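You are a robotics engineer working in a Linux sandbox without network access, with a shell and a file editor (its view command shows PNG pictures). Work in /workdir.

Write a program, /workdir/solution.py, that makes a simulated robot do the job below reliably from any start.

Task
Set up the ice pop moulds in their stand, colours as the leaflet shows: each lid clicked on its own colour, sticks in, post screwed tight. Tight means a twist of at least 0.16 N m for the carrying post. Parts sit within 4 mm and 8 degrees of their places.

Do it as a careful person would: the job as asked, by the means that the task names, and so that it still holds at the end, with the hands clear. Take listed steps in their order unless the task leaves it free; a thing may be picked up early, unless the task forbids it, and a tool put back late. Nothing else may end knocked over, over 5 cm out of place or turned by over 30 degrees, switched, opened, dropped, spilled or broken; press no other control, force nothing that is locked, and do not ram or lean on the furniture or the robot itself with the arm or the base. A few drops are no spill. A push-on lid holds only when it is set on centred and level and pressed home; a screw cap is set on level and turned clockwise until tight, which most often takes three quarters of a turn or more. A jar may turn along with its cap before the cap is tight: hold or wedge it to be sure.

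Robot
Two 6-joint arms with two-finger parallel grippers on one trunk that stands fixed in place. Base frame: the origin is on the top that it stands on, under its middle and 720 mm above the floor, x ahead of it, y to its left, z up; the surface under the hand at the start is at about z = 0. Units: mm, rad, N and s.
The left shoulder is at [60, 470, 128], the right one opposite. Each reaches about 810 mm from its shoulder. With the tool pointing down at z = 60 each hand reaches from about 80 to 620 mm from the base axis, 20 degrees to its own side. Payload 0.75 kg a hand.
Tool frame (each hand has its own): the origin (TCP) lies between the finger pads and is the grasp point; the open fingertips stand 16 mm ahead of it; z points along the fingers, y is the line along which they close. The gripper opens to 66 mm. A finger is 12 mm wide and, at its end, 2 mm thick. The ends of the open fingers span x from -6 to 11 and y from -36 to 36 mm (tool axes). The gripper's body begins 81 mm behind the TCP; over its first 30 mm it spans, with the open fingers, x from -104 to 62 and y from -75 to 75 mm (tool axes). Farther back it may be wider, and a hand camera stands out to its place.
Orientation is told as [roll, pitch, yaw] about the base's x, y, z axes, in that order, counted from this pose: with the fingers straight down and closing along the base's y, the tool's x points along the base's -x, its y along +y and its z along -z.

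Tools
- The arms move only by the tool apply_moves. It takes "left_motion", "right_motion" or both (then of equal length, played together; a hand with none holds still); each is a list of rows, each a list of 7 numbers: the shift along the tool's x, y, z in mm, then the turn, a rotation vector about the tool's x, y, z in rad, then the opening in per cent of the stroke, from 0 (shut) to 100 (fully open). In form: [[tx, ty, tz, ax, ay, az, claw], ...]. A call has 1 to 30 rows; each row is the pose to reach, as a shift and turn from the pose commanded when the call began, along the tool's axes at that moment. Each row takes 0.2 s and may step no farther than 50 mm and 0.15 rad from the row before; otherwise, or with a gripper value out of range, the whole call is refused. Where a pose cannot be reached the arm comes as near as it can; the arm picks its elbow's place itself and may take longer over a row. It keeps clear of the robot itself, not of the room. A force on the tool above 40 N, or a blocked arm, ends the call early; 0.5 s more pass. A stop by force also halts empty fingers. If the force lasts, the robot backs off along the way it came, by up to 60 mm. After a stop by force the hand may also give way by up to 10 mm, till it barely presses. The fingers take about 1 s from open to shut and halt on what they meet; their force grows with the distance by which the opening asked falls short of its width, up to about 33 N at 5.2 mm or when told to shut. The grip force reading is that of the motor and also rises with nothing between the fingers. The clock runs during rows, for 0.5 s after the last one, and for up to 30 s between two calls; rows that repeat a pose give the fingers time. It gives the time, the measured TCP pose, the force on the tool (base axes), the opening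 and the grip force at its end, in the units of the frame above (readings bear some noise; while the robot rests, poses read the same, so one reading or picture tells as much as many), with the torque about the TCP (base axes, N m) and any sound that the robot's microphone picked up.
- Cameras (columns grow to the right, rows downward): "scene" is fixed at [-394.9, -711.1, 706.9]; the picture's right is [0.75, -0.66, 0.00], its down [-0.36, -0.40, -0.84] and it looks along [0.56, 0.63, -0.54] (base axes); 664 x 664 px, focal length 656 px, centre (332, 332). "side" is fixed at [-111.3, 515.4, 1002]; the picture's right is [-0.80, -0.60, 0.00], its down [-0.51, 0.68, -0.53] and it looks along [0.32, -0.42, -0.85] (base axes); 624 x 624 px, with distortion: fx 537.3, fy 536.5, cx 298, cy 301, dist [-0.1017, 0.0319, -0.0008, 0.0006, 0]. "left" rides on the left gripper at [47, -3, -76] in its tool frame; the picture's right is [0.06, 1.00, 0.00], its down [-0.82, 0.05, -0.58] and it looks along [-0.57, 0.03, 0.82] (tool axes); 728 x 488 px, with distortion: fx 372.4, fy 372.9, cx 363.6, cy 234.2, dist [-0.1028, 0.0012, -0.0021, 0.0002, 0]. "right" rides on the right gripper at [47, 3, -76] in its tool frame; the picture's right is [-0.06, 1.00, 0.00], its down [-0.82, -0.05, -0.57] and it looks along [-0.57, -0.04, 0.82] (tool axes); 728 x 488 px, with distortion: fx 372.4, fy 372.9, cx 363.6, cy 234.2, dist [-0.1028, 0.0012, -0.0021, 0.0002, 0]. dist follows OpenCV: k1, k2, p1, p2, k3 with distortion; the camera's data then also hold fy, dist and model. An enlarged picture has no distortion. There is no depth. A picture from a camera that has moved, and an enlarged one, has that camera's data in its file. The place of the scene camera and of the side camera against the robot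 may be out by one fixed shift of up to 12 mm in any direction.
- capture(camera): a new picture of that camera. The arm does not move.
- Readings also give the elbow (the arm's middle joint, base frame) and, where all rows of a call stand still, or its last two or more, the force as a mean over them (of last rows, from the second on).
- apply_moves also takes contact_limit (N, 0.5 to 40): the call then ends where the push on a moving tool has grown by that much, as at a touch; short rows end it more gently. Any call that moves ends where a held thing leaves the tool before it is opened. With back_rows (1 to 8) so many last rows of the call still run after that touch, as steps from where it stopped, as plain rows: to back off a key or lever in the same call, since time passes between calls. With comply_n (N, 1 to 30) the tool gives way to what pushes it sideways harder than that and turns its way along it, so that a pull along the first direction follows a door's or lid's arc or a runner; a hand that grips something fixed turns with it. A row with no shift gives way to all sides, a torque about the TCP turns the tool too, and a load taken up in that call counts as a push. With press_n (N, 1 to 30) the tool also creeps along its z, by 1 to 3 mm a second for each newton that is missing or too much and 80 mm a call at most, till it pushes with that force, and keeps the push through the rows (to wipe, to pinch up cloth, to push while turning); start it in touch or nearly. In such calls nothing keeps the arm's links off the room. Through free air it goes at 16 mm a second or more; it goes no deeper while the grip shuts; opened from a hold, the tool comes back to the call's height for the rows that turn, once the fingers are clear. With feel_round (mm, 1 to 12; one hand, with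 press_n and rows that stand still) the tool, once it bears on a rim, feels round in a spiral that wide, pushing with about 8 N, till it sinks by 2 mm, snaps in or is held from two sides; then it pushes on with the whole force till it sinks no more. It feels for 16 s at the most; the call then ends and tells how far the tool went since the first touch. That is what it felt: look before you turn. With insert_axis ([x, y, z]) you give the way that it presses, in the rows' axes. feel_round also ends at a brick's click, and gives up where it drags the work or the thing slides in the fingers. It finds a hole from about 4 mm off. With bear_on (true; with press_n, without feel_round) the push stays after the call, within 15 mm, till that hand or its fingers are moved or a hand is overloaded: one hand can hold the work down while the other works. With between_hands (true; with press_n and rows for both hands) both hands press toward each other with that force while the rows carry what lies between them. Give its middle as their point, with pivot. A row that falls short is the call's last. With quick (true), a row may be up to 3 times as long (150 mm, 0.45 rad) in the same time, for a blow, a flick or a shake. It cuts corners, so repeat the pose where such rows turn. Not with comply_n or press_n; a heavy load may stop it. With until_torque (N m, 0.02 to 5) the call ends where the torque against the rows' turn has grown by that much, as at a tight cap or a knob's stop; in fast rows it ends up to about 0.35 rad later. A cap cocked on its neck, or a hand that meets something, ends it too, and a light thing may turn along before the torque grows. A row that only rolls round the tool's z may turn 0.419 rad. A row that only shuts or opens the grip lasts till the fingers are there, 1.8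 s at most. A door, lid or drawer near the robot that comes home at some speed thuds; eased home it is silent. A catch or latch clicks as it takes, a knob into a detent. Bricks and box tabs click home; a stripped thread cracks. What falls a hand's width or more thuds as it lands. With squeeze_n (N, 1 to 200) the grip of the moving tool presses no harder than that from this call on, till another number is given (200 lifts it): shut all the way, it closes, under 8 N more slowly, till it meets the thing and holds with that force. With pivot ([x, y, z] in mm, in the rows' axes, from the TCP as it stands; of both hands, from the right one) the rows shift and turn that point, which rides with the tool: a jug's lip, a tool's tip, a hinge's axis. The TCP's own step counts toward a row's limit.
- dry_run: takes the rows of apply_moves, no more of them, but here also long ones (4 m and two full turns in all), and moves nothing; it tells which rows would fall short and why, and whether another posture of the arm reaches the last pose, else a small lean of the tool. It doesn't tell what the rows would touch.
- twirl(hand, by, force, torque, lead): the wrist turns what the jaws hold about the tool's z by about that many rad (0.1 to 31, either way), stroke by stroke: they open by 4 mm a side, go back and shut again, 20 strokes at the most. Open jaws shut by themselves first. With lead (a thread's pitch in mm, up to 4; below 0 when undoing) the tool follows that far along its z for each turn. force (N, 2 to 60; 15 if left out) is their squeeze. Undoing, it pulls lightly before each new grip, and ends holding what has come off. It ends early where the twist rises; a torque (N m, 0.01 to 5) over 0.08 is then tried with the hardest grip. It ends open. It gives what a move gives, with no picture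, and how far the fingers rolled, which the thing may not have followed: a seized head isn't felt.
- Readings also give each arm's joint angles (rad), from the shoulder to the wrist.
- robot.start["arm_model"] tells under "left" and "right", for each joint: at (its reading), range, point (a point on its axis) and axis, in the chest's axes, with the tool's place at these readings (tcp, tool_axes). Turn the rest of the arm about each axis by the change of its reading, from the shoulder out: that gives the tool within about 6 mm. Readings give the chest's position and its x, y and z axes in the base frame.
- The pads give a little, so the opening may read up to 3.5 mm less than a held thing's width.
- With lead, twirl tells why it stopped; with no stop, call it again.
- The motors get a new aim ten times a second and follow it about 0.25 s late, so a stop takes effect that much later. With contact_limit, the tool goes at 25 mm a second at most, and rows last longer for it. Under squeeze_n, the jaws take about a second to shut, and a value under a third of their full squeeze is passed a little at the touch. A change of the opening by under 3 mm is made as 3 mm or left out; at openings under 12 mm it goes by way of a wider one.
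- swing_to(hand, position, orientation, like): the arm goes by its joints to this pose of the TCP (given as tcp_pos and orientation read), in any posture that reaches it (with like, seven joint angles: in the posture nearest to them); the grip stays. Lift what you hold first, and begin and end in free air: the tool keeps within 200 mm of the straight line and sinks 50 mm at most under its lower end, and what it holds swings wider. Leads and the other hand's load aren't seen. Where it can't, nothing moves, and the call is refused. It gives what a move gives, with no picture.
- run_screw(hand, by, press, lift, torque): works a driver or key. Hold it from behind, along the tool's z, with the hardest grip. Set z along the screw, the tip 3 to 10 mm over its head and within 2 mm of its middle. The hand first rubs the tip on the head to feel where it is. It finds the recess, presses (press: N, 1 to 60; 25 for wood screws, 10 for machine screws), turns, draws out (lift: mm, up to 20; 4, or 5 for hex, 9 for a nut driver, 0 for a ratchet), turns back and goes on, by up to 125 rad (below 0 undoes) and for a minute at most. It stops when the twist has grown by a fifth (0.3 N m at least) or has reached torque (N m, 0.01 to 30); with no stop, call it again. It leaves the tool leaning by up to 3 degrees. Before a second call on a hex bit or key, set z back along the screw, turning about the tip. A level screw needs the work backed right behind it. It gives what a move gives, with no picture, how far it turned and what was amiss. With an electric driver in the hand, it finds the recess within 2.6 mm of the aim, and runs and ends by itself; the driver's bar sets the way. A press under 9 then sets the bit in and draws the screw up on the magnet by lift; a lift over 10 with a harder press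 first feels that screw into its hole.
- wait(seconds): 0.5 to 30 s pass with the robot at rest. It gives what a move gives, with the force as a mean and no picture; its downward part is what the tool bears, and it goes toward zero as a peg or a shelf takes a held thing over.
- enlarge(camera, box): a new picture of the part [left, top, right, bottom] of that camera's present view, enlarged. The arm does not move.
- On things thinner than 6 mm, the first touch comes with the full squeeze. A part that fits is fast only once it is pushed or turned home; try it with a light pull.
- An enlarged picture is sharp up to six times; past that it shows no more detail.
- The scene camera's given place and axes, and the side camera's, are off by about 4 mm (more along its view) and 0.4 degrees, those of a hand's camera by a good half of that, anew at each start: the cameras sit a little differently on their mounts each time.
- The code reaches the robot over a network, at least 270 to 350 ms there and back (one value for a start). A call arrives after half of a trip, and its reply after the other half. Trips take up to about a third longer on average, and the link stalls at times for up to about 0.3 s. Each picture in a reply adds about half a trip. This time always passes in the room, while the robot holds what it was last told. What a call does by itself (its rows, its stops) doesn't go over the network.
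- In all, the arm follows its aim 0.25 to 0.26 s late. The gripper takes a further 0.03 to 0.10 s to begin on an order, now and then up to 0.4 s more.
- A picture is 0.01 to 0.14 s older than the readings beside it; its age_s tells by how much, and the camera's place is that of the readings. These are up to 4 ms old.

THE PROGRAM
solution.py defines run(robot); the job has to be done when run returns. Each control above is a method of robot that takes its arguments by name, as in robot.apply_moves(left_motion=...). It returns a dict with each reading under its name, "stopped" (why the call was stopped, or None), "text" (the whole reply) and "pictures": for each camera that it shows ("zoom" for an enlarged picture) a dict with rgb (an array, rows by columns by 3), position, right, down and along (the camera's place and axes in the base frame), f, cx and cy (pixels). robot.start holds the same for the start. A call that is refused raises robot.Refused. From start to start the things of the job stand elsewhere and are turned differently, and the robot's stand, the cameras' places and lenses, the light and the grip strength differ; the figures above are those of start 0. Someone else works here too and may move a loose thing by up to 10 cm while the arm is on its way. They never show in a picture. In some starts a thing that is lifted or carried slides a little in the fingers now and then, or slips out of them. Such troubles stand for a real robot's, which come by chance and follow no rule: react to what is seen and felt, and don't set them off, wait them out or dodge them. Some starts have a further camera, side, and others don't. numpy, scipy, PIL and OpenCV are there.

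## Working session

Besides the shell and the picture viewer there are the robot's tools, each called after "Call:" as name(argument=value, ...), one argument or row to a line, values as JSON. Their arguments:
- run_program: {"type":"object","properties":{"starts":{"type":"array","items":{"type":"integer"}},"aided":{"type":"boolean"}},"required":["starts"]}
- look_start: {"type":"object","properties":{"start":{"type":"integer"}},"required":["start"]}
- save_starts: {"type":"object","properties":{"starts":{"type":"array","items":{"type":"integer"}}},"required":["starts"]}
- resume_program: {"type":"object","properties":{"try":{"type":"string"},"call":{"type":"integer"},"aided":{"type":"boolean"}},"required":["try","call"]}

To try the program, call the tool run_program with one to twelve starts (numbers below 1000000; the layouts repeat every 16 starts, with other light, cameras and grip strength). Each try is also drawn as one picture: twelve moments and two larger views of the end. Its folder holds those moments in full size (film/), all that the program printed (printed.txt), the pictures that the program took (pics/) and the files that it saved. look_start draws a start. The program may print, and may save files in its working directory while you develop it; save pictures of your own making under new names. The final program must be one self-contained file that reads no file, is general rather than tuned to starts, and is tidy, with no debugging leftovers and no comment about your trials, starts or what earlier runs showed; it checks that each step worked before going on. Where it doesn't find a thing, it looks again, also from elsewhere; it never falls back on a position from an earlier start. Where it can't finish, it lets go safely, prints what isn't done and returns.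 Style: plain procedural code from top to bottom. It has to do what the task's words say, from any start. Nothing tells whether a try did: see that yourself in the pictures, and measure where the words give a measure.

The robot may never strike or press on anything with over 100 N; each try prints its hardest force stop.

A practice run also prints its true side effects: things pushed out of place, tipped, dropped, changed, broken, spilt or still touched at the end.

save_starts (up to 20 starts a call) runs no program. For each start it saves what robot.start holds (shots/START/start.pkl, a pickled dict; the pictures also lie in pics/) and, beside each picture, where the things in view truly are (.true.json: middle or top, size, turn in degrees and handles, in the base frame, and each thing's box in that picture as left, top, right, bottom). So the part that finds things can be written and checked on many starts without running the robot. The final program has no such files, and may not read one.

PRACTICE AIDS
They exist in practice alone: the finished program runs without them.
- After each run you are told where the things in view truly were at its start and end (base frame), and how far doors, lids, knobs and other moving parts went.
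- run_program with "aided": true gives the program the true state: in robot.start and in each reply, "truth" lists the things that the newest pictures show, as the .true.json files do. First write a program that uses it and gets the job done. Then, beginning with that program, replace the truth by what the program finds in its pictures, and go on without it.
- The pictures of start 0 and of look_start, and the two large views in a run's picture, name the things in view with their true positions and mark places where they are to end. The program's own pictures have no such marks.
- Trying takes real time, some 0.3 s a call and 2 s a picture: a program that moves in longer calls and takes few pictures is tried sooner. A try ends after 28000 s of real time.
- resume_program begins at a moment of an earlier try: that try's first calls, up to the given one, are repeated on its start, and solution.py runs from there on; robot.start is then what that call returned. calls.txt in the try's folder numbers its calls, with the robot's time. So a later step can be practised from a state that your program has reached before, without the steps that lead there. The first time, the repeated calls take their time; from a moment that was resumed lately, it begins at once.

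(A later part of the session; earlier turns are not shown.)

```bash
cd /workdir; cat src/c_shape.py src/d_models.py src/e_see.py
```

```text
# ---------------------------------------------------------------- shapes

def ring(a, b, z, r=0.0, x=0.0, y=0.0, steps=4):
    """A level rectangle with half sides a and b and corner radius r."""
    points = []
    for k, (i, j) in enumerate(((1, 1), (-1, 1), (-1, -1), (1, -1))):
        for t in (k + np.linspace(0, 1, steps + 1 if r else 1)) * np.pi / 2:
            points.append((x + i * (a - r) + r * np.cos(t), y + j * (b - r) + r * np.sin(t), z))
    return np.array(points)


def circle(r, z, x=0.0, y=0.0, n=24):
    t = np.arange(n) * 2 * np.pi / n
    return np.c_[x + r * np.cos(t), y + r * np.sin(t), np.full(n, float(z))]


def box(x0, x1, y0, y1, z0, z1):
    return np.array(list(itertools.product((x0, x1), (y0, y1), (z0, z1))), float)


def turned(*sections, x=0.0, y=0.0, n=16):
    """A round solid from its (radius, height) sections."""
    return np.vstack([circle(r, z, x, y, n) for r, z in sections])


def creases(points):
    """The planes of a convex solid, and its edges with the normals of their two faces."""
    hull = ConvexHull(points)
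    normals = hull.equations[:, :3]
    edges = [(points[np.delete(corners, n)], (normals[i], normals[j]))
             for i, corners in enumerate(hull.simplices) for n, j in enumerate(hull.neighbors[i])
             if j > i and normals[i] @ normals[j] < 0.999999]
    return np.unique(hull.equations.round(4), axis=0), edges


def shape(solids, rims=(), bulk=None, plain=()):
    """A shape from convex solids (point sets) and the rims of the holes in their tops.

    A rim is (points, sharp); the far side of a rim that is not sharp is not looked for.
    The bulk is what can be bumped into, and the plain solids lack the thing's colour.
    """
    planes, edges = [], []
    for k, points in enumerate(solids):
        sides, lines = creases(points)
        planes.append(sides)
        edges += [(ends, faces, k, points.mean(0), False) for ends, faces in lines]
    for points, sharp in rims:
        for a, b in zip(points, np.roll(points, -1, 0)):
            wall = unit(np.cross(UP, b - a))
            edges.append(((a, b), (UP, wall), -1, (a + b) / 2 - wall, sharp))
    form = dict(zip(("ends", "faces", "owner", "inner", "sharp"), map(np.array, zip(*edges))))
    hulls = [creases(points) for points in bulk or solids]
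    skin = np.vstack([np.linspace(a, b, int(norm(a - b) / 6) + 2) for _, lines in hulls for (a, b), _ in lines])
    corners = np.vstack(bulk or solids)
    middle = (corners.min(0) + corners.max(0)) / 2
    form.update(planes=planes, painted=~np.isin(form["owner"], plain), bulk=[sides for sides, _ in hulls],
                skin=skin[np.unique((skin / 4).round(), axis=0, return_index=True)[1]], corners=corners,
                paint=np.vstack([points for k, points in enumerate(bulk or solids) if k not in plain]),
                box=(corners.min(0), corners.max(0)), middle=middle, radius=norm(corners - middle, axis=1).max())
    return form


def distance(form, T, P, most=30.0):
    """How far the nearest of the points P stays from a shape at the pose T, up to a limit."""
    P = apply(inv(T), P)
    P = P[((P > form["box"][0] - most) & (P < form["box"][1] + most)).all(1)]
    return min([most] + [(P @ planes[:, :3].T + planes[:, 3]).max(1).min() for planes in form["bulk"] if len(P)])


def gap(form, T, other, U):
    A, B = apply(T, form["corners"]), apply(U, other["corners"])
    if (A.min(0) > B.max(0) + 30).any() or (B.min(0) > A.max(0) + 30).any():
        return 30.0
    return min(distance(form, T, apply(U, other["skin"])), distance(other, U, apply(T, form["skin"])))


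def resting(form, *down):
    """The pose in which a shape lies on the face nearest to that direction, its middle over the origin."""
    normals = ConvexHull(form["corners"]).equations[:, :3]
    face = normals[(normals @ down).argmax()]
    axis = np.cross(face, -UP) if abs(face[2]) < 0.999 else np.array([1.0, 0, 0])
    R = Rotation.from_rotvec(unit(axis) * angle(face, -UP)).as_matrix()
    x, y, _ = R @ form["middle"]
    return pose(R, (-x, -y, -(form["corners"] @ R[2]).min()))


# ---------------------------------------------------------------- the things

def stick_solids(x=0.0, y=0.0, z=0.0):
    top = [(9.8 * np.cos(t), side, 98.2 + 9.8 * np.sin(t)) for t in np.linspace(0, np.pi, 9) for side in (-3.9, 3.9)]
    return [np.vstack([ring(9.8, 3.9, 65), top]) + (x, y, z), box(-5.4, 5.4, -1.5, 1.5, 0, 65) + (x, y, z)]


def tray_like(a, b, z, x, y, sharp):
    return [(ring(a, b, z, 0, i * x, j * y), sharp) for j in (-1, 1) for i in (1, 0, -1)]


PLATE, FLOOR, MOULD_SEAT, MOULD_TOP, LID_PLUG, STICK_BLADE = 59.0, 5.0, 8.0, 88.0, 7.0, 65.0
SLOTS = [shift(85 * i, 40 * j, MOULD_SEAT) for j in (-1, 1) for i in (1, 0, -1)]
STICK_SEATS = [shift(45 * i, 22 * j, 7) for i in (-1, 0, 1) for j in (-1, 1)]
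LEAFLET_LEAN = pose(rot_y(np.radians(30)))
PANEL = apply(LEAFLET_LEAN, [(0, -126 + 43 * i, 65 - 21 * j) for j in (-1, 1) for i in (1, 0, -1)] + [(0, -126, 65)])

LID_CAP = np.vstack([ring(27.35, 15.35, LID_PLUG, 6.3), ring(27.25, 15.25, 17, 6.3)])
FLANGE = np.vstack([ring(27.6, 15.6, 84, 6.3), ring(27.5, 15.5, MOULD_TOP, 6.3)])
STUD = turned((3.9, PLATE), (3.9, PLATE + 11), (3, PLATE + 12), n=12)
BLOCK = box(-115, 75, -40, 40, 0, 41)
SHEET = apply(LEAFLET_LEAN, box(0, 0.5, -210, 210, 0, 300))
MOULD_BODY = np.vstack([ring(21, 8.4, 0, 3.3), ring(22, 9.4, 1, 4.3), ring(25, 13, 84, 4.3)])
LID_SEAT = shift(0, 0, MOULD_TOP - LID_PLUG)
STICK_SEAT = shift(0, 0, 17 - STICK_BLADE)
FORMS = dict(
    capped=shape([MOULD_BODY, np.vstack([FLANGE, apply(LID_SEAT, LID_CAP)])],
                 [(apply(LID_SEAT, ring(7.4, 3.45, 17, 1, steps=2)), False)]),
    mould=shape([MOULD_BODY, FLANGE], [(ring(23, 11, MOULD_TOP, 1, steps=2), True)]),
    lid=shape([LID_CAP], [(ring(7.4, 3.45, 17, 1, steps=2), False)],
              [LID_CAP, np.vstack([ring(21, 9, 0), ring(22.5, 10.5, LID_PLUG)])]),
    stick=shape(stick_solids()),
    post=shape([turned((8, 0), (8, 98)), turned((8, 98), (15, 102), (15, 120.3), (12, 124))], plain=[0]),
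    stand=shape([box(-135, 135, -70, 70, PLATE - 0.3, PLATE), box(-134.5, 134.5, -69, 69, FLOOR - 0.3, FLOOR), STUD]
                + [turned((4.8, FLOOR), (4.8, PLATE - 3), x=125 * i, y=60 * j, n=12) for i in (-1, 1) for j in (-1, 1)],
                tray_like(25.1, 13.3, PLATE, 85, 40, False), [box(-135, 135, -70, 70, 0, PLATE), STUD]),
    block=shape([BLOCK], [(circle(9, 41, -90, 0, 12), True)] + [(ring(6, 2.5, 41, 0, *T[:2, 3]), True) for T in STICK_SEATS]),
    tray=shape([box(-107, 107, -62, 62, 0, 23)], tray_like(23.4, 11.5, 23, 69.5, 35, True)),
    leaflet=shape([SHEET], bulk=[np.vstack([SHEET, [(192, -210, 0), (192, 210, 0)]])]),
    robot=shape([turned((58, 0), (58, 50), (36, 110), n=12), np.vstack([circle(26, 100, n=8), circle(26, 580, -150, n=8)])]
                + [turned(*size, x=60, y=y, n=8) for y in (-470, 470) for size in (((112, 0), (112, 12)), ((72, 0), (72, 170)))]))
RESTS = {kind: [resting(FORMS[kind], *down) for down in ways] for kind, ways in dict(
    mould=((0, 0, -1), (0, 1, -0.08), (1, 0, -0.07), (0, 0, 1)), lid=((0, 0, -1), (0, 1, 0), (0, 0, 1)),
    post=((1, 0, -0.07), (0, 0, 1)), stick=((0, 1, 0),)).items()}
FULL_BLOCK = shape([BLOCK] + [s for T in STICK_SEATS for s in stick_solids(*T[:3, 3])], [(circle(9, 41, -90, 0, 12), True)])


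def finger(opening, side, sections):
    """A finger from its sections: (z, least x, most x, inner face, outer face)."""
    return np.array([(x, side * (opening / 2 + y), z) for z, x0, x1, y0, y1 in sections for x in (x0, x1) for y in (y0, y1)])


FINGER_TIP = ((16, -1, 9, -0.07, 1.75), (-50, -25, 22, 6.65, 30.9))
FINGER = ((16, -2, 10, 0, 2), (-31, -18.5, 19, 4.7, 23.5), (-51, -26, 27, 6.7, 27.5), (-73, -28, 29, 8, 27.5))
HAND_BODY = [box(-21, 19, -76, 76, -110, -73), box(-41, 30, -76, 76, -110, -86), box(18, 62, -13, 13, -110, -72),
             box(-118, -38, -24, 24, -140, -91), turned((40, -110), (40, -235), n=8)]


@functools.lru_cache(None)
def finger_shape(opening):
    return shape([finger(opening, side, FINGER) for side in (-1, 1)])


@functools.lru_cache(None)
def hand_shape(opening):
    return shape([finger(opening, side, FINGER) for side in (-1, 1)] + HAND_BODY)


things = {}
lost = {}


def add_thing(name, kind, T, colour=None, host=None):
    """Enter a thing; T is its seat in the frame of its host, if it has one."""
    things[name] = dict(kind=kind, form=FORMS[kind], T=things[host]["T"] @ T if host else T, colour=colour, host=host, seat=T)


def move_thing(name, T):
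    """Give a thing a new pose; what sits in it goes along."""
    change = T @ inv(things[name]["T"])
    things[name]["T"] = T
    for other, thing in things.items():
        if thing["host"] == name:
            move_thing(other, change @ thing["T"])


def lose(name, fallen):
    """Note that a part is no longer where it was, and whether it fell."""
    lost[name] = dict(things.pop(name), fallen=fallen)


def guests(name):
    return [other for other, thing in things.items() if thing["host"] == name]


def rides_on(name, host):
    return name is not None and (name == host or rides_on(things[name]["host"], host))


# ---------------------------------------------------------------- pictures

HUES = dict(red=(-1, 15, 0.40), orange=(27, 14, 0.40), yellow=(52, 13, 0.30),
            green=(122, 42, 0.24), blue=(212, 26, 0.24), purple=(274, 28, 0.24))

fixed_cameras = {}
maps = {}
view_numbers = itertools.count()


def remembered(make):
    """Keep the latest maps that a function makes from views."""
    def recall(view, *more):
        key = (make, view["number"], more)
        maps[key] = maps.pop(key) if key in maps else make(view, *more)
        if len(maps) > 50:
            del maps[next(iter(maps))]
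        return maps[key]
    return recall


def camera_pose(picture):
    U, _, V = np.linalg.svd(np.c_[picture["right"], picture["down"], picture["along"]])
    return pose(U @ V, picture["position"])


def make_view(picture, camera):
    """A picture, made ready for fitting; for a hand's camera with the arm's readings."""
    view = dict(camera=camera, number=next(view_numbers), T=camera_pose(picture), rgb=picture["rgb"],
                size=np.array(picture["rgb"].shape[1::-1]),
                f=np.array([picture["f"], picture.get("fy", picture["f"])]), c=np.array([picture["cx"], picture["cy"]]),
                dist=np.array(picture.get("dist", np.zeros(5)), float))
    if camera in HANDS:
        view.update(read=arms[camera]["read"], width=arms[camera]["width"])
    return correct_view(view)


def correct_view(view):
    """Put the view's camera where the calibration says that it is."""
    camera = view["camera"]
    if camera in HANDS:
        view["tool"] = forward(camera, view["read"] + arms[camera]["offset"])
        view["T"] = view["tool"] @ arms[camera]["mount"]
    else:
        view["T"] = fixed_cameras.setdefault(camera, view["T"])
    return view


def look(robot, camera):
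    return make_view(robot.capture(camera=camera)["pictures"][camera], camera)


def project(view, P):
    """Pixels of points that are given in the camera's frame."""
    z = np.maximum(P[..., 2], 1.0)
    x, y = P[..., 0] / z, P[..., 1] / z
    k1, k2, p1, p2, k3 = view["dist"].tolist()
    r2 = np.minimum(x * x + y * y, 2.5)
    k = 1 + r2 * (k1 + r2 * (k2 + r2 * k3))
    u = x * k + 2 * p1 * x * y + p2 * (r2 + 2 * x * x)
    v = y * k + 2 * p2 * x * y + p1 * (r2 + 2 * y * y)
    (fx, fy), (cx, cy) = view["f"].tolist(), view["c"].tolist()
    return np.stack([u * fx + cx, v * fy + cy], -1)


def pixels(view, P):
    return project(view, apply(inv(view["T"]), P))


def in_picture(view, P, border=4):
    P = apply(inv(view["T"]), P)
    u = project(view, P)
    return (P[..., 2] > 15) & (u > border).all(-1) & (u < view["size"] - 1 - border).all(-1)


def rays(view, u):
    K = np.array([[view["f"][0], 0, view["c"][0]], [0, view["f"][1], view["c"][1]], [0, 0, 1]])
    xy = cv2.undistortPoints(np.array(u, float).reshape(-1, 1, 2), K, view["dist"])[:, 0]
    return unit(np.c_[xy, np.ones(len(xy))]) @ view["T"][:3, :3].T


def at_height(view, u, z):
    d = rays(view, u)
    return view["T"][:3, 3] + d * ((z - view["T"][2, 3]) / np.minimum(d[:, 2], -0.02))[:, None]


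def lookup(image, u):
    u = np.ascontiguousarray(u, np.float32)
    return cv2.remap(image, u, None, cv2.INTER_LINEAR, borderMode=cv2.BORDER_CONSTANT)


def smooth(view):
    return cv2.GaussianBlur(view["rgb"].astype(np.float32), (0, 0), 0.8)


@remembered
def lab_map(view):
    return cv2.transform(smooth(view), np.array([[1 / 3, 1 / 3, 1 / 3], [1, -1, 0], [0.5, 0.5, -1]]))


@remembered
def warmth_map(view):
    """How much redder than green each pixel is, whether lit or shaded."""
    lab = lab_map(view)
    return cv2.blur(lab[..., 1] / (lab[..., 0] + 25), (3, 3))


@remembered
def hsv_map(view):
    return cv2.split(cv2.cvtColor(smooth(view), cv2.COLOR_RGB2HSV))


@remembered
def colour_map(view, colour, ease=0.0):
    """How well each pixel has that colour, from 0 to 1; with ease, paler pixels count too."""
    h, s, v = hsv_map(view)
    if colour == "dark":
        m = np.clip((0.64 - v / np.percentile(v[::4, ::4], 88)) / 0.12, 0, 1) * np.clip((32 - s * v) / 10, 0, 1)
    else:
        hue, width, least = HUES[colour]
        off = abs((h - hue + 180) % 360 - 180) - 25 * ease
        m = np.clip((width - off) / 4 + 0.5, 0, 1) * np.clip((s - least + ease) / 0.12, 0, 1) * np.clip((s * v - 10) / 10, 0, 1)
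    return m.astype(np.float32)


def clear_map(view):
    """1 where the robot does not hide the table."""
    if "clear" not in view:
        if view["camera"] in HANDS:
            mask = np.zeros(view["size"][::-1], np.uint8)
            skin = finger_shape(round(view["width"]))["skin"]
            for side in (-1, 1):
                u = pixels(view, apply(view["tool"], skin[(skin[:, 1] * side > 0) & (skin[:, 2] > -60)]))
                cv2.fillConvexPoly(mask, cv2.convexHull(u.astype(np.int32)), 1)
        else:
            mask = cv2.morphologyEx((colour_map(view, "dark") > 0.5).astype(np.uint8), cv2.MORPH_OPEN, np.ones((21, 21)))
        view["clear"] = 1 - cv2.dilate(mask, np.ones((9, 9)))
    return view["clear"]


def at_points(view, image, P):
    """The values of a view's map at the points P."""
    return lookup(image, pixels(view, P).reshape(-1, P.shape[-2], 2)).reshape(P.shape[:-1])


def visible(view, P):
    return in_picture(view, P) * at_points(view, clear_map(view), P).astype(float)


def edge_tensor(lab):
    """How the edges run at each pixel, as a normalised structure tensor."""
    lab = cv2.GaussianBlur(lab, (0, 0), 1.0)
    gx, gy = cv2.Sobel(lab, cv2.CV_32F, 1, 0) / 8, cv2.Sobel(lab, cv2.CV_32F, 0, 1) / 8
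    A = np.dstack([(gx * gx).sum(2), (gx * gy).sum(2), (gy * gy).sum(2)])
    return A / (A[..., :1] + A[..., 2:] + 7)


@remembered
def edge_map(view, blur):
    return cv2.GaussianBlur(edge_map(view, 0), (0, 0), blur) if blur else edge_tensor(lab_map(view))


def edge_strength(A, n):
    """The share of an edge that runs across the normal n, less that of other edges."""
    return A[..., 0] * (n[..., 0] ** 2 - 0.4) + 2 * A[..., 1] * n[..., 0] * n[..., 1] + A[..., 2] * (n[..., 1] ** 2 - 0.4)


def behind(planes, eye, P, margin):
    """Which of the points P a convex solid, grown by the margin, hides from the eye."""
    start = planes[:, :3] @ eye + planes[:, 3] - margin
    slope = (P - eye) @ planes[:, :3].T
    t = -start / np.where(abs(slope) < 1e-9, 1e-9, slope)
    enter = np.where(slope < 0, t, 0).max(1)
    leave = np.where(slope >= 0, t, 1).min(1)
    return enter < np.minimum(leave, 1)


def hidden(eye, P, screens):
    """Which points are hidden by any of the screens, each (shape, pose, margin)."""
    out = np.zeros(len(P), bool)
    way = P - eye
    length = norm(way, axis=1)
    for form, T, margin in screens:
        to_middle = apply(T, form["middle"]) - eye
        along = np.clip(way @ to_middle / length, 0, length)
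        near = ~out & (norm(way * (along / length)[:, None] - to_middle, axis=1) < form["radius"] + margin)
        if near.any():
            back = inv(T)
            for planes in form["bulk"]:
                out[near] |= behind(planes, apply(back, eye), apply(back, P[near]), margin)
    return out


def outline(view, form, T, screens=(), most=260, share=1.0):
    """The visible edge points of a shape at the pose T, in the shape's own frame."""
    C = inv(view["T"]) @ T
    eye = inv(C)[:3, 3]
    ends, owner = form["ends"], form["owner"]
    facing = np.einsum("ijk,ik->ij", form["faces"], unit(eye - ends.mean(1)))
    rim = (facing[:, 0] > 0.15) & (form["sharp"] | (facing[:, 1] < 0.1))
    index = np.flatnonzero(np.where(owner < 0, rim, facing[:, 0] * facing[:, 1] <= 0))
    u = project(view, apply(C, ends[index]))
    lengths = np.minimum(norm(u[:, 1] - u[:, 0], axis=1), 900)
    step = max(3.0, share * lengths.sum() / most)
    reach = np.cumsum(lengths)
    at = np.arange(step / 2, reach[-1], step)
    k = np.searchsorted(reach, at)
    t = ((reach[k] - at) / lengths[k])[:, None]
    index = index[k]
    X = ends[index, 0] * (1 - t) + ends[index, 1] * t
    across = unit(np.cross(ends[index, 1] - ends[index, 0], X - eye))
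    across *= np.sign(((X - form["inner"][index]) * across).sum(1))[:, None]
    keep = (in_picture if view["camera"] in HANDS else visible)(view, apply(T, X)) > 0.5
    solo = owner[index] >= 0
    for k, planes in enumerate(form["planes"]):
        other = owner[index] != k
        keep &= ~(other & behind(planes, eye, X + 0.3 * across, -0.1))
        solo &= ~(other & behind(planes, eye, X + 1.0 * across + unit(X - eye) * 400, 0))
    if keep.any():
        keep[keep] = ~hidden(view["T"][:3, 3], apply(T, X[keep]), screens)
    if share == 1 and step > 4 and keep.mean() < 0.4:
        return outline(view, form, T, screens, most, keep.mean() + 0.02)
    return dict(X=X[keep], along=unit(np.cross(X - eye, across))[keep], solo=solo[keep],
                painted=form["painted"][index[keep]], scale=view["f"][0] / norm(X - eye, axis=1)[keep], whole=len(X))


def edge_pixels(view, C, edge):
    """Pixels and outward normals of edge points; C holds one or more poses in the camera's frame."""
    X = np.stack([edge["X"], edge["X"] + 0.2 * edge["along"]]).astype(np.float32)
    C = C.astype(np.float32)
    u, ahead = (project(view, P @ np.swapaxes(C[..., :3, :3], -1, -2) + C[..., None, :3, 3]) for P in X)
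    du, dv = np.moveaxis(ahead - u, -1, 0)
    return u, np.stack([dv, -du], -1) / (np.hypot(du, dv) + 1e-6)[..., None]


def match_edges(view, C, edge, colour, reach):
    """For each edge point the likeliest edge in the picture, within reach pixels across it."""
    u, n = edge_pixels(view, C, edge)
    s = np.arange(-reach - 1.5, reach + 1.6, 0.5)
    grid = u[:, None] + s[None, :, None] * n[:, None]
    t = n[:, None, ::-1] * [1, -1]
    profile = sum(lookup(lab_map(view), grid + k * t) for k in (-2, -1, 0, 1, 2)) / 5
    g = norm(profile[:, 4:] - profile[:, :-4], axis=2)
    s, grid = s[2:-2], grid[:, 2:-2]
    score = np.sqrt(np.minimum(g, 60)) * np.exp(-0.5 * (s / (reach + 0.5)) ** 2)
    score *= (g >= np.roll(g, 1, 1)) & (g >= np.roll(g, -1, 1)) & (g > 4)
    score *= (grid > 3).all(-1) & (grid < view["size"] - 4).all(-1)
    score[:, [0, -1]] = 0
    if colour:
        score *= (lookup(colour_map(view, colour, 0.17), grid - 2.5 * n[:, None]) > 0.4) | ~edge["painted"][:, None]
    if colour in HUES:
        score *= 1 - 0.8 * edge["solo"][:, None] * lookup(colour_map(view, colour), grid + 2.5 * n[:, None])
    best = score.argmax(1).clip(1, len(s) - 2)
    rows = np.arange(len(u))
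    a, b, c = g[rows, best - 1], g[rows, best], g[rows, best + 1]
    offset = s[best] + np.clip(0.25 * (a - c) / np.minimum(a - 2 * b + c, -1e-6), -0.3, 0.3)
    weight = np.minimum(b / 14, 1) * (score[rows, best] > 0)
    return u + offset[:, None] * n, n, weight


def twists(x):
    T = np.tile(np.eye(4), (len(x), 1, 1))
    T[:, :3, :3] = Rotation.from_rotvec(x[:, 3:]).as_matrix()
    T[:, :3, 3] = x[:, :3]
    return T


def outline_score(view, edge, u, n, colour, blur):
    """For each set of pixels u, how much of an outline lies on edges and has the colour just inside."""
    score = edge_strength(lookup(edge_map(view, round(blur)), u), n).sum(1) * (1 + blur / 3)
    if colour:
        M = colour_map(view, colour)
        step = (1.5 + 1.5 * blur) * n
        score += (lookup(M, u - step) - lookup(M, u + step) * edge["solo"]) @ edge["painted"] * 0.6
    if colour == "dark":
        W = warmth_map(view)
        contrast = lookup(W, u + 3 * n) - lookup(W, u - 5 * edge["scale"][:, None] * n)
        score += np.clip(contrast / 0.06, -1, 1) @ ~edge["painted"] * 0.6
    return score


def search(views, form, colour, T, pivot, sigma, screens, start):
    """The twist about the pivot, within a few sigma, whose outline lies best on the pictures' edges."""
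    rng = np.random.default_rng(0)
    rest = inv(pivot) @ T
    pool, spread = start[None], 1.2
    for stage in range(4):
        x = pool[rng.integers(len(pool), size=700)] + rng.normal(size=(700, 6)) * sigma * spread
        x[:len(pool)] = pool
        poses = pivot @ twists(x) @ rest
        score, count = np.zeros(len(x)), 0
        for view, around in zip(views, screens):
            edge = outline(view, form, poses[0], around, 110)
            if len(edge["X"]) < 4:
                continue
            u, n = edge_pixels(view, inv(view["T"]) @ poses, edge)
            blur = np.clip(np.median(norm(u - u[0], axis=2)) * 0.16, 1, 6) if stage == 0 else max(1, 3 - stage)
            score += outline_score(view, edge, u, n, colour, blur)
            count += len(edge["X"])
        score = score / max(count, 1) - (0.002 * (x / sigma) ** 2 + 0.0004 * (x / sigma) ** 4).sum(1)
        pool = x[np.argsort(-score)[:(14, 8, 4, 1)[stage]]]
        spread *= 0.42
    return pool[0]


def fit(views, form, colour, T, pivot, sigma, screens, coarse=True, reaches=(6, 4, 3, 2, 2)):
    """Fit a shape's pose to the views, from the guess T.

    The pose may differ from the guess by a twist about the pivot with deviations sigma.
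    It gives the pose, the share of the visible outline that was found, and how sure each part of the twist is.
    """
    sigma = np.array(sigma, float)
    rest = inv(pivot) @ T
    x = search(views, form, colour, T, pivot, sigma, screens, np.zeros(6)) if coarse else np.zeros(6)
    nudges = np.r_[np.zeros((1, 6)), np.diag([0.05] * 3 + [0.0005] * 3)]
    result = dict(T=T, quality=0.0, count=0, seen=0.0, info=np.zeros((6, 6)), x=x)
    for reach in reaches:
        found, whole = [], 0
        for view, around in zip(views, screens):
            now = pivot @ twist(x) @ rest
            edge = outline(view, form, now, around)
            whole += edge["whole"]
            if len(edge["X"]) >= 4:
                found.append((view, edge["X"]) + match_edges(view, inv(view["T"]) @ now, edge, colour, reach))
        if not found:
            return result
        weight = np.concatenate([f[4] for f in found])
        for _ in range(3):
            poses = pivot @ twists(x + nudges) @ rest
            gaps = []
            for view, X, target, n, _ in found:
                C = inv(view["T"]) @ poses
                gaps.append(((project(view, X @ np.swapaxes(C[:, :3, :3], 1, 2) + C[:, None, :3, 3]) - target) * n).sum(2))
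            gaps = np.hstack(gaps)
            J = (gaps[1:] - gaps[0]).T / nudges[1:].sum(1)
            w = weight / (1 + (gaps[0] / (0.35 * reach)) ** 2) * min(1, 40 / len(weight)) / 0.6 ** 2
            info = (J * w[:, None]).T @ J
            x = x - np.linalg.solve(info + np.diag(sigma ** -2), J.T @ (w * gaps[0]) + x / sigma ** 2)
        good = (weight > 0) & (abs(gaps[0]) < 1.3)
        result = dict(T=pivot @ twist(x) @ rest, quality=float(good.mean()), count=int(good.sum()),
                      seen=len(good) / whole, info=info, x=x)
    return result
```

```bash
cd /workdir; cat src/f_find.py src/g_travel.py src/h_survey.py
```

```text
# ---------------------------------------------------------------- finding things

CELL = 3.0
TABLE = np.stack(np.meshgrid(np.arange(-60, 700, CELL), np.arange(-630, 630, CELL), [0.0]), -1)[:, :, 0]


def screens_for(view, but=()):
    """What may hide things in a view: the fingers and the other known things."""
    screens = [(t["form"], t["T"], 2.0) for name, t in things.items() if name not in but]
    if view["camera"] in HANDS:
        screens.append((finger_shape(round(view["width"])), view["tool"], 1.0))
    return screens


def middle_of(name):
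    return apply(things[name]["T"], things[name]["form"]["middle"])


def overhead_edges(views, z):
    """The views' edges, laid onto the level plane at height z and averaged."""
    total, weight = 0, 0.7
    for view in views:
        P = TABLE + (0, 0, z)
        near = norm(P - view["T"][:3, 3], axis=2) < (600 if view["camera"] in HANDS else 2000)
        seen = cv2.erode((visible(view, P) * near).astype(np.float32), np.ones((5, 5)))[..., None]
        total = total + edge_tensor(lookup(lab_map(view), pixels(view, P))) * seen
        weight = weight + seen
    return cv2.GaussianBlur(total / weight, (0, 0), 1.0)


def flat_candidates(views, form, z, count):
    """The poses on the table at which the edges of a shape's top, at height z, fit the views best."""
    A = overhead_edges(views, z)
    ends = form["ends"][(abs(form["ends"][:, :, 2] - z) < 0.1).all(1)]
    X = np.vstack([np.linspace(a, b, int(norm(a - b) / CELL) + 1) for a, b in ends])
    N = np.vstack([np.tile(unit(np.cross(UP, b - a)), (int(norm(a - b) / CELL) + 1, 1)) for a, b in ends])
    half = int(norm(X[:, :2], axis=1).max() / CELL) + 2
    best, best_yaw = np.full(A.shape[:2], -1.0), np.zeros(A.shape[:2])
    for yaw in np.radians(np.arange(0, 360, 3)):
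        at = (X @ rot_z(yaw).T / CELL + half).round().astype(int)
        score = 0
        for k in range(3):
            kernel = np.zeros((2 * half + 1,) * 2, np.float32)
            np.add.at(kernel, (at[:, 1], at[:, 0]), edge_strength(np.eye(3)[k], N @ rot_z(yaw).T) / len(X))
            score = score + cv2.filter2D(A[..., k], -1, kernel, borderType=cv2.BORDER_CONSTANT)
        best_yaw = np.where(score > best, yaw, best_yaw)
        best = np.maximum(score, best)
    found = []
    for _ in range(count):
        i, j = np.unravel_index(best.argmax(), best.shape)
        found.append(flat(*TABLE[i, j, :2], best_yaw[i, j]))
        best[max(i - 5, 0):i + 6, max(j - 5, 0):j + 6] = -1
    return found


def fit_alone(view, name, form, T, sigma, colour=None, coarse=True):
    """Fit a thing in one view; sigma is (sideways, up, tilt, turn), about its middle."""
    side, up, tilt, turn = sigma
    return fit([view], form, colour, T, shift(*apply(T, form["middle"])), (side, side, up, tilt, tilt, turn),
               [screens_for(view, [name])], coarse)


def find_flat(views, name, form, z):
    """Find a grey thing with a flat top anywhere on the table; it gives the best fit."""
    fits = []
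    for T in flat_candidates(views, form, z, 3):
        P = apply(T, form["corners"])
        for view in sorted(views, key=lambda v: -visible(v, P).sum() / norm(v["T"][:3, 3] - T[:3, 3]) ** 0.5)[:3]:
            fits.append(fit_alone(view, name, form, T, (5, 1, 0.005, 0.03)))
    return max(fits, key=lambda f: f["quality"] * f["seen"] ** 0.5)




def weight_in(view, P, but=()):
    """How much a view tells about the points P: nothing where they are hidden, little from afar."""
    eye = view["T"][:3, 3]
    weight = visible(view, P) * np.clip(330 / norm(P - eye, axis=-1), 0, 1) ** 2
    if weight.any():
        weight *= ~hidden(eye, P.reshape(-1, 3), screens_for(view, but)).reshape(weight.shape)
    return weight


def colours_at(views, P, colours, but=()):
    """How much of each colour the views show at the points P."""
    total, weight = np.zeros((len(colours),) + P.shape[:-1]), 0.15
    for view in views:
        w = weight_in(view, P, but)
        if w.any():
            total += [w * at_points(view, colour_map(view, colour), P) for colour in colours]
            weight = weight + w
    return total / weight


def best_views(views, name, T, form, count):
    P = apply(T, form["skin"][::len(form["skin"]) // 30 + 1])
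    return sorted(views, key=lambda view: -weight_in(view, P, [name]).sum())[:count]


def find_leaflet(views):
    """Find the leaflet by its plan of the stand; it gives the pose, the colours in the slots' order and how sure they are."""
    spot, steps = np.array([500.0, 0, 0]), np.array([8, 8, 0.17])
    for counts in ((16, 55, 3), (4, 4, 5)):
        grid = spot + steps * np.array(list(itertools.product(*[range(-n, n + 1) for n in counts])))
        cells = PANEL - PANEL[6] * (1, 1, 0)
        P = np.einsum("nij,kj->nki", Rotation.from_euler("z", grid[:, 2]).as_matrix(), cells) + grid[:, None] * (1, 1, 0)
        seen = colours_at(views, P, COLOURS + ("dark",), things)
        best = (seen[:6, :, :6].max(2).sum(0) + seen[6, :, 6]).argmax()
        spot, steps = grid[best], steps / 4
    T = flat(*spot) @ shift(*PANEL[6] * (-1, -1, 0))
    near = best_views(views, "leaflet", T, FORMS["leaflet"], 5)
    T = fit(near, FORMS["leaflet"], None, T, flat(*spot), (4, 4, 0.5, 0.002, 0.002, 0.05), [screens_for(v) for v in near])["T"]
    seen = seen[:6, best, :6]
    order = max(itertools.permutations(range(6)), key=lambda order: seen[order, range(6)].sum())
    return T, [COLOURS[k] for k in order], seen[order, range(6)].min()


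def patches(view, colour, ease=0.0):
    """The convex outlines of the patches of a colour."""
    mask = (colour_map(view, colour, ease) > 0.5).astype(np.uint8)
    for step in (cv2.MORPH_OPEN, cv2.MORPH_CLOSE):
        mask = cv2.morphologyEx(mask, step, np.ones((3, 3)))
    contours = cv2.findContours(mask * clear_map(view), cv2.RETR_EXTERNAL, cv2.CHAIN_APPROX_SIMPLE)[0]
    return [cv2.convexHull(c).astype(np.float32) for c in contours if cv2.contourArea(c) > 40]


def vivid_and_pale_patches(view, colour):
    """The patches of a colour, and those that grow by much when glare is allowed for."""
    vivid = patches(view, colour)
    return vivid + [pale for pale in patches(view, colour, 0.1) if not any(
        cv2.intersectConvexConvex(pale, patch)[0] > 0.75 * cv2.contourArea(pale) for patch in vivid)]


def centroid(polygon):
    m = cv2.moments(polygon)
    return np.array([m["m10"], m["m01"]]) / max(m["m00"], 1e-6)


def supports(view, u, height, but):
    """The levels on which a thing might rest whose middle, that high over its foot, is seen at the pixel u."""
    levels = np.arange(110.0, 0, -1)
    feet = at_height(view, np.tile(u, (len(levels), 1)), levels + height) - (0, 0, height + 0.5)
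    inside = np.zeros(len(levels), bool)
    for name, thing in things.items():
        if name not in but and thing["kind"] not in ("robot", "leaflet"):
            P = apply(inv(thing["T"]), feet)
            for planes in thing["form"]["bulk"]:
                inside |= (P @ planes[:, :3].T + planes[:, 3]).max(1) < 0
    return [0.0] + list(levels[inside][:1])


def guesses(view, name, kind, colour, fallen):
    """Resting poses of a thing whose coloured part would look like a patch in the view, each with its likeness."""
    form, out = FORMS[kind], []
    rests = RESTS[kind][:1] if kind == "lid" and not fallen else RESTS[kind]
    for patch, rest in itertools.product(vivid_and_pale_patches(view, colour), rests):
        paint = apply(rest, form["paint"])
        middle = (paint.min(0) + paint.max(0)) / 2
        area, u = cv2.contourArea(patch), centroid(patch)
        for floor in supports(view, u, middle[2], [name]) if fallen else [0.0]:
            spot = at_height(view, u, floor + middle[2])[0]
            if not (-90 < spot[0] < WALL and abs(spot[1]) < 680):
                continue
            found = []
            for yaw in np.radians(np.arange(0, 180 if abs(rest[2, 2]) > 0.999 else 360, 12)):
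                T = pose(rot_z(yaw), spot) @ shift(*-middle)
                hull = cv2.convexHull(pixels(view, apply(T, paint)).astype(np.float32))
                size = cv2.contourArea(hull)
                if not 0.4 < area / size < 2.5:
                    break
                off = u - centroid(hull)
                common = cv2.intersectConvexConvex(hull + off.astype(np.float32), patch)[0]
                found.append((min(common / (area + size - common), 1), shift(*at_height(view, u + off, spot[2])[0] - spot) @ T @ rest))
            out += sorted(found, key=lambda f: -f[0])[:1]
    return [(likeness, T) for likeness, T in out if likeness > 0.55]


def agreement(views, name, kind, colour, T):
    """How well the views bear out a thing at the pose T: about 1 if it is there."""
    score, count = 0, 8
    for view in views:
        edge = outline(view, FORMS[kind], T, screens_for(view, [name]), 80)
        if len(edge["X"]) >= 4:
            u, n = edge_pixels(view, (inv(view["T"]) @ T)[None], edge)
            score += outline_score(view, edge, u, n, colour, 1.5)[0]
            count += len(edge["X"])
    return score / count


def post_guesses(views, fallen):
    """Poses of the lying post with its knob where the views agree on something dark."""
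    rest = RESTS["post"][0]
    knob = apply(rest, (0, 0, 111))
    peaks = []
    for floor in (0, 23, 41, PLATE) if fallen else (0,):
        P = TABLE[::2, ::2] + (0, 0, floor + knob[2])
        dark = cv2.GaussianBlur(colours_at(views, P, ["dark"], ["post"])[0], (0, 0), 1.2)
        dark -= 0.7 * cv2.blur(dark, (13, 13))
        top = (dark == cv2.dilate(dark, np.ones((7, 7)))) & (dark > 0.2)
        peaks += zip(dark[top] - 0.002 * floor, P[top])
    out = []
    for _, spot in sorted(peaks, key=lambda peak: -peak[0])[:4]:
        near = sorted(views, key=lambda view: -weight_in(view, spot + circle(40, 0), ["post"]).sum())[:3]
        poses = [pose(rot_z(yaw), spot) @ shift(*-knob) @ rest for yaw in np.radians(np.arange(0, 360, 6))]
        out.append(max(poses, key=lambda T: agreement(near, "post", "post", "dark", T)))
    return out


def painted_guesses(views, name, kind, colour, fallen):
    """The likeliest few poses of a coloured part."""
    found = [guess for view in views for guess in guesses(view, name, kind, colour, fallen)]
    if not found:
        return []
    paint = FORMS[kind]["paint"]
    core = 0.3 * paint.mean(0) + 0.7 * paint[::len(paint) // 12]
    filled = colours_at(views, np.array([apply(T, core) for _, T in found]), [colour], [name])[0].mean(1)
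    out = []
    for k in np.argsort(-filled * [likeness ** 2 for likeness, _ in found])[:12]:
        T = found[k][1]
        if filled[k] > 0.35 and all(norm(T[:3, 3] - U[:3, 3]) > 8 or angle(T[:3, 2], U[:3, 2]) > 0.3 for U in out):
            out.append(T)
    return out[:4]


def could_rest(name, kind, T):
    """Whether a part could lie so: not in the table or the robot, and flat unless it leans on something."""
    form = FORMS[kind]
    lowest = apply(T, form["corners"])[:, 2].min()
    if lowest < -6 or gap(form, T, FORMS["robot"], np.eye(4)) < -10:
        return False
    if lowest < 8 and min(angle(T[2, :3], rest[2, :3]) for rest in RESTS[kind]) < 0.12 or kind == "post" and lowest < 8:
        return True
    return min(gap(form, T, t["form"], t["T"]) for other, t in things.items() if other != name) < 4


def find_loose(views, name, kind, colour, fallen=False):
    """Find a loose part; it gives the pose and how well the views agree with it."""
    form, best = FORMS[kind], (None, 0.0)
    for T in post_guesses(views, fallen) if kind == "post" else painted_guesses(views, name, kind, colour, fallen):
        near = best_views(views, name, T, form, 4)
        fits = [fit_alone(near[0], name, form, T, (3, 1, 0.01, 0.15), colour),
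                fit(near[:3], form, colour, T, shift(*apply(T, form["middle"])), (6, 6, 8, 0.25, 0.25, 0.25),
                    [screens_for(view, [name]) for view in near])]
        for found, trust in zip(fits, (1.0, 0.7 if kind == "post" else 0.85)):
            if could_rest(name, kind, found["T"]):
                best = max(best, (found["T"], trust * agreement(near, name, kind, colour, found["T"])), key=lambda b: b[1])
        if best[1] > 1.05 and not fallen:
            break
    return best


# ---------------------------------------------------------------- getting about

WALL = 690.0


def clearance(hand, T, opening, load=None, but=(), load_but=()):
    """The least gap between the things and a hand at the pose T, with its forearm and its load (form, grip)."""
    form = hand_shape(round(opening))
    corners = apply(T, form["corners"])
    forearm = np.linspace(*elbow_and_wrist(hand, joints_for(hand, T)), 12)
    least = min(30.0, 3 * corners[:, 2].min(), WALL - corners[:, 0].max())
    for name, thing in things.items():
        if name in but:
            continue
        least = min(least, gap(form, T, thing["form"], thing["T"]))
        if forearm[:, 2].min() < 330:
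            least = min(least, distance(thing["form"], thing["T"], forearm, 65.0) - 35)
        if load and name not in load_but:
            least = min(least, gap(load[0], T @ load[1], thing["form"], thing["T"]))
    return least


def load_of(hand):
    name = arms[hand]["holds"]
    return (things[name]["form"], arms[hand]["grip"]) if name else None


def clearance_now(hand, T):
    arm = arms[hand]
    return clearance(hand, T, max(arm["width"], arm["claw"]), load_of(hand), [n for n in things if rides_on(n, arm["holds"])])


def raised(hand, T, height):
    """The pose above T at which the hand and its load pass over that height, drawn in until it can be reached."""
    load = load_of(hand)
    low = apply(T, hand_shape(66)["corners"])[:, 2].min()
    if load:
        low = min(low, apply(T @ load[1], load[0]["corners"])[:, 2].min())
    T = shift(0, 0, max(height - low, 0)) @ T
    for _ in range(30):
        q = joints_for(hand, T)
        if leeway(hand, q) > 0:
            break
        out = np.array([np.cos(q[0]), np.sin(q[0]), 0])
        T = shift(*out * (-8 if q[2] < 1.5 else 8)) @ T
    return np.clip(q, LOWEST + arms[hand]["offset"], HIGHEST + arms[hand]["offset"])


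def path_margin(hand, path, enough):
    """By how much a joint path keeps clear beyond what is asked: 15 mm, or near its ends what they have."""
    ends = [forward(hand, q) for q in (path[0], path[-1])]
    at_ends = [clearance_now(hand, T) for T in ends]
    worst = np.inf
    for a, b in zip(path, path[1:]):
        count = int(abs(b - a) @ (500, 500, 400, 200, 200, 120) / 25) + 1
        for q in np.linspace(a, b, count + 1)[1:]:
            T = forward(hand, q)
            asked = min([15] + [c - 2 + 0.1 * norm(T[:3, 3] - E[:3, 3]) for c, E in zip(at_ends, ends)])
            worst = min(worst, clearance_now(hand, T) - asked)
            if worst < enough:
                return worst
    return worst


def go(robot, hand, T):
    """Go to a pose by a way that keeps clear of all known things and passes over loose ones."""
    here, start, goal = tool(hand), joints(hand), joints_for(hand, T)
    ways = [[raised(hand, here, h), raised(hand, T, h)] for h in (125, 165, 210, 270)]
    if norm(here[:2, 3] - T[:2, 3]) < (45 if min(here[2, 3], T[2, 3]) < 125 else 90) and abs(goal - start).max() < 0.5:
        ways.insert(0, [])
    rng = np.random.default_rng(0)
    for _ in range(30):
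        via = [shift(*rng.normal(size=2) * 35, 0) @ U for U in (here, blend(here, T, 0.5), T)]
        ways.append([raised(hand, U, rng.uniform(110, 260)) for U in via])
    best, margin = None, -6.0
    for way in ways:
        found = path_margin(hand, [start] + way + [goal], margin)
        if found > margin:
            best, margin = way, found
        if margin >= 0:
            break
    if best is None:
        raise Failed("no clear way for the %s hand" % hand)
    reply = drive(robot, hand, [q for q in best if min(abs(q - start).max(), abs(q - goal).max()) > 0.01] + [goal])
    check_move(hand, reply, T, 25)


def check_move(hand, reply, T, within):
    if reply["stopped"] or norm(tool(hand)[:3, 3] - T[:3, 3]) > within:
        raise Failed("the %s hand did not get there (%s)" % (hand, reply["stopped"]))


def park(robot, hand):
    T = tool_pose(270, 1.15 * SHOULDERS[hand][1], 270)
    if norm(tool(hand)[:3, 3] - T[:3, 3]) > 40:
        go(robot, hand, T)


def travel(robot, hand, T):
    """Go to a pose once the other hand is out of the way."""
    park(robot, HANDS[1 - HANDS.index(hand)])
    go(robot, hand, T)


@functools.lru_cache(None)
def lookouts(hand):
    """Tool poses, high over the table, from which a hand's camera can look."""
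    inward = -np.sign(SHOULDERS[hand][1])
    poses = []
    for r, turn, z, yaw, pitch in itertools.product((220, 310, 400, 480), range(-30, 101, 18), (190, 300),
                                                    range(-135, 136, 45), (-0.4, 0.0, 0.35)):
        a = inward * np.radians(turn)
        x, y = SHOULDERS[hand][:2] + r * np.array([np.cos(a), np.sin(a)])
        T = tool_pose(x, y, z, a + np.radians(yaw), pitch)
        if leeway(hand, joints_for(hand, T)) > 0.05 and apply(T, hand_shape(66)["corners"])[:, 0].max() < 370 + 0.55 * z:
            poses.append(T)
    return np.array(poses)


def sight(view, P):
    """How well a hand's camera, like that of the view, would see the points P from each lookout."""
    hand = view["camera"]
    cameras = lookouts(hand) @ arms[hand]["mount"]
    way = P[None] - cameras[:, None, :3, 3]
    length = norm(way, axis=2)
    Q = way @ cameras[:, :3, :3]
    seen = lookup(clear_map(view), project(view, Q)) * (Q[..., 2] > 0.6 * length)
    return seen * np.clip((640 - length) / 320, 0, 1) * np.clip(-way[..., 2] / length / 0.35 - 1.2, 0, 1)


def look_out(robot, hand, value):
    """Take a picture from the best-valued lookout that is clear and can be reached."""
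    if not arms[hand]["holds"]:
        arms[hand]["claw"] = STROKE
    for k in np.argsort(-value)[:60]:
        if clearance_now(hand, lookouts(hand)[k]) > 29:
            travel(robot, hand, lookouts(hand)[k])
            return k, look(robot, hand)
    raise Failed("no place to look from")


# ---------------------------------------------------------------- calibration and survey

SURE = dict(mould=0.65, lid=0.65, post=0.65, stick=0.45)

open_views = {}


def calibrate_mount(view):
    """Find where a hand's camera sits, from the edges of the fingers in its picture."""
    hand = view["camera"]
    tips = shape([finger(view["width"], side, FINGER_TIP) for side in (-1, 1)])
    knuckles = shape([finger(view["width"], side, ((-14, -5, 40, 8, 60), (-70, -15, 40, 0, 60))) for side in (-1, 1)])
    found = fit([view], tips, "dark", view["tool"], view["T"], (1.6, 1.6, 3.5, 0.003, 0.003, 0.003),
                [[(knuckles, view["tool"], 0)]])
    if found["quality"] > 0.7:
        arms[hand]["mount"] = inv(found["T"]) @ view["T"]
        open_views[hand] = correct_view(view)
    return found["quality"] > 0.7


def sight_stand(view):
    """Fit the stand in a view whose camera may be some degrees off."""
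    form, T = FORMS["stand"], things["stand"]["T"]
    fingers = screens_for(view, things)
    pivot = view["tool"] @ shift(0, 0, -HAND_LENGTH)
    fits = []
    for spread in (0.012, 0.03, 0.06):
        rough = fit([view], form, None, T, pivot, (8, 8, 8, spread, spread, spread), [fingers])
        fits.append(fit([view], form, None, rough["T"], rough["T"] @ shift(0, 0, PLATE), (4, 4, 4, 0.04, 0.04, 0.04),
                        [fingers], False))
        if fits[-1]["quality"] > 0.8:
            break
    return max(fits, key=lambda f: f["count"] * f["quality"])


def solve_offsets(sightings):
    """The joints' offsets and the stand's place that explain the sightings (view, pose in the camera, weights)."""
    T = things["stand"]["T"]
    begin = np.r_[T[:2, 3], heading(T), np.zeros(12)]
    spread = np.r_[12, 12, 0.03, np.full(12, 0.05)]
    top = shift(0, 0, PLATE)

    def residuals(x):
        out = [(x - begin) / spread]
        for view, C, W in sightings:
            hand = view["camera"]
            seen = forward(hand, view["read"] + x[3:].reshape(2, 6)[HANDS.index(hand)]) @ arms[hand]["mount"] @ C
            out.append(W @ untwist(inv(flat(*x[:3]) @ top) @ seen @ top))
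        return np.concatenate(out)

    x = least_squares(residuals, np.r_[begin[:3], arms["left"]["offset"], arms["right"]["offset"]],
                      x_scale=spread, loss="soft_l1", f_scale=2).x
    things["stand"]["T"] = flat(*x[:3])
    for hand, offset in zip(HANDS, x[3:].reshape(2, 6)):
        arms[hand]["offset"] = offset


def calibrate_arms(robot):
    """Look at the stand from unlike postures and work out how far each joint's reading is off."""
    sightings, views = [], []
    for hand in HANDS:
        postures = np.array([joints_for(hand, T) for T in lookouts(hand)])
        novelty, good = np.ones(len(postures)), 0
        for _ in range(9):
            marks = apply(things["stand"]["T"], [(x, y, PLATE) for x in (-130, -60, 0, 60, 130) for y in (-65, 0, 65)])
            k, view = look_out(robot, hand, sight(open_views[hand], marks).mean(1) * novelty)
            novelty *= 1 - 0.9 * np.exp(-norm((postures - postures[k]) * (2, 1.5, 1.5, 1, 1, 0.8), axis=1) ** 2 / 1.5)
            found = sight_stand(view)
            views.append(view)
            if found["quality"] > 0.6 and found["count"] > 50:
                spread = inv(found["info"] + np.diag([0.01] * 3 + [100] * 3)) + np.diag([0.6 ** 2] * 3 + [0.003 ** 2] * 3)
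                sightings.append((view, inv(view["T"]) @ found["T"], np.linalg.cholesky(inv(spread)).T))
                solve_offsets(sightings)
                good += 1
            if good == 5:
                break
        if good < 3:
            raise Failed("the %s hand's camera cannot make out the stand" % hand)
    return [correct_view(view) for view in views]


def sweep(robot, views, hand, count):
    """Take more pictures with one hand, of the parts of the table that the views show least."""
    P = TABLE[::13, ::13].reshape(-1, 3) + (0, 0, 15)
    P = P[(P[:, 0] < 620) & (abs(P[:, 1]) < 600)]
    P = P[[min(distance(t["form"], t["T"], p[None]) for t in things.values() if t["colour"] is None) > 5 for p in P]]
    table = sight(open_views[hand], P)
    seen = sum(visible(v, P) * ~hidden(v["T"][:3, 3], P, screens_for(v)) * (norm(P - v["T"][:3, 3], axis=1) < 520)
               for v in views if v["camera"] in HANDS) + np.zeros(len(P))
    for _ in range(count):
        k, view = look_out(robot, hand, table @ 0.3 ** seen)
        views.append(view)
        seen += np.minimum(3 * table[k], 1)
        table[k] = 0


def align_fixed(view):
    """Put a fixed camera's place right by the stand in its picture."""
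    T = things["stand"]["T"]
    found = fit([view], FORMS["stand"], None, T, view["T"], (7, 7, 9, 0.005, 0.005, 0.005), [[]])
    if found["quality"] > 0.6:
        fixed_cameras[view["camera"]] = T @ inv(found["T"]) @ view["T"]
    correct_view(view)


def face_stand(views):
    """Turn the stand's frame so that its y points to its front: the side with the blue label, else the nearer one."""
    T = things["stand"]["T"]
    if T[0, 1] > 0:
        T = T @ HALF_TURN
    label = np.array([(x, 72, z) for x in range(-40, 41, 5) for z in (9, 13, 17, 21)])
    near, far = (colours_at(views, apply(U, label), ["blue"], []).mean() for U in (T, T @ HALF_TURN))
    things["stand"]["T"] = T @ HALF_TURN if far > 2 * near + 0.1 else T


def find_the_rest(views):
    """Enter those things that the views show and that are not known yet; it gives the names of the missing ones."""
    missing = []
    for name, form, z in (("block", FULL_BLOCK, 41), ("tray", FORMS["tray"], 23)):
        if name not in things:
            found = find_flat(views, name, form, z)
            if found["quality"] > 0.75 and found["seen"] > 0.3:
                add_thing(name, name, level(found["T"]))
            else:
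                missing.append(name)
    if "block" in things and "stick 1" not in things:
        for k, seat in enumerate(STICK_SEATS):
            add_thing("stick %d" % (k + 1), "stick", seat, None, "block")
    for name, kind, colour in [(c + " " + kind, kind, c) for kind in ("mould", "lid") for c in COLOURS] + [("post", "post", "dark")]:
        if name not in things:
            T, sure = find_loose(views, name, kind, colour)
            if sure > SURE[kind]:
                add_thing(name, kind, T, colour)
            else:
                missing.append(name)
    return missing


def survey(robot):
    """Calibrate the cameras and arms and find all things; it gives the colours in the order of the slots."""
    set_up_arms(robot.start)
    add_thing("robot", "robot", np.eye(4))
    for hand in HANDS:
        take_aim(robot, hand)
        calibrate_mount(make_view(robot.start["pictures"][hand], hand))
        park(robot, hand)
        if hand not in open_views and not calibrate_mount(look(robot, hand)):
            raise Failed("the %s hand's camera cannot make out the fingers" % hand)
    fixed = [look(robot, camera) for camera in robot.start["pictures"] if camera not in HANDS]
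    found = max((find_flat([view], "stand", FORMS["stand"], PLATE) for view in fixed), key=lambda f: f["quality"] * f["seen"] ** 0.5)
    add_thing("stand", "stand", level(found["T"]))
    views = calibrate_arms(robot)
    for view in fixed:
        align_fixed(view)
    views += fixed
    order = None
    for count in (4, 3, 3):
        for hand in HANDS[::-1]:
            sweep(robot, views, hand, count)
        if order is None:
            T, colours, sure = find_leaflet(views)
            if sure < 0.5:
                continue
            order = colours
            add_thing("leaflet", "leaflet", level(T))
            face_stand(views)
        missing = find_the_rest(views)
        if not missing:
            return order
    if order is None:
        raise Failed("the leaflet cannot be read")
    print("not found:", ", ".join(missing))
    return order
```

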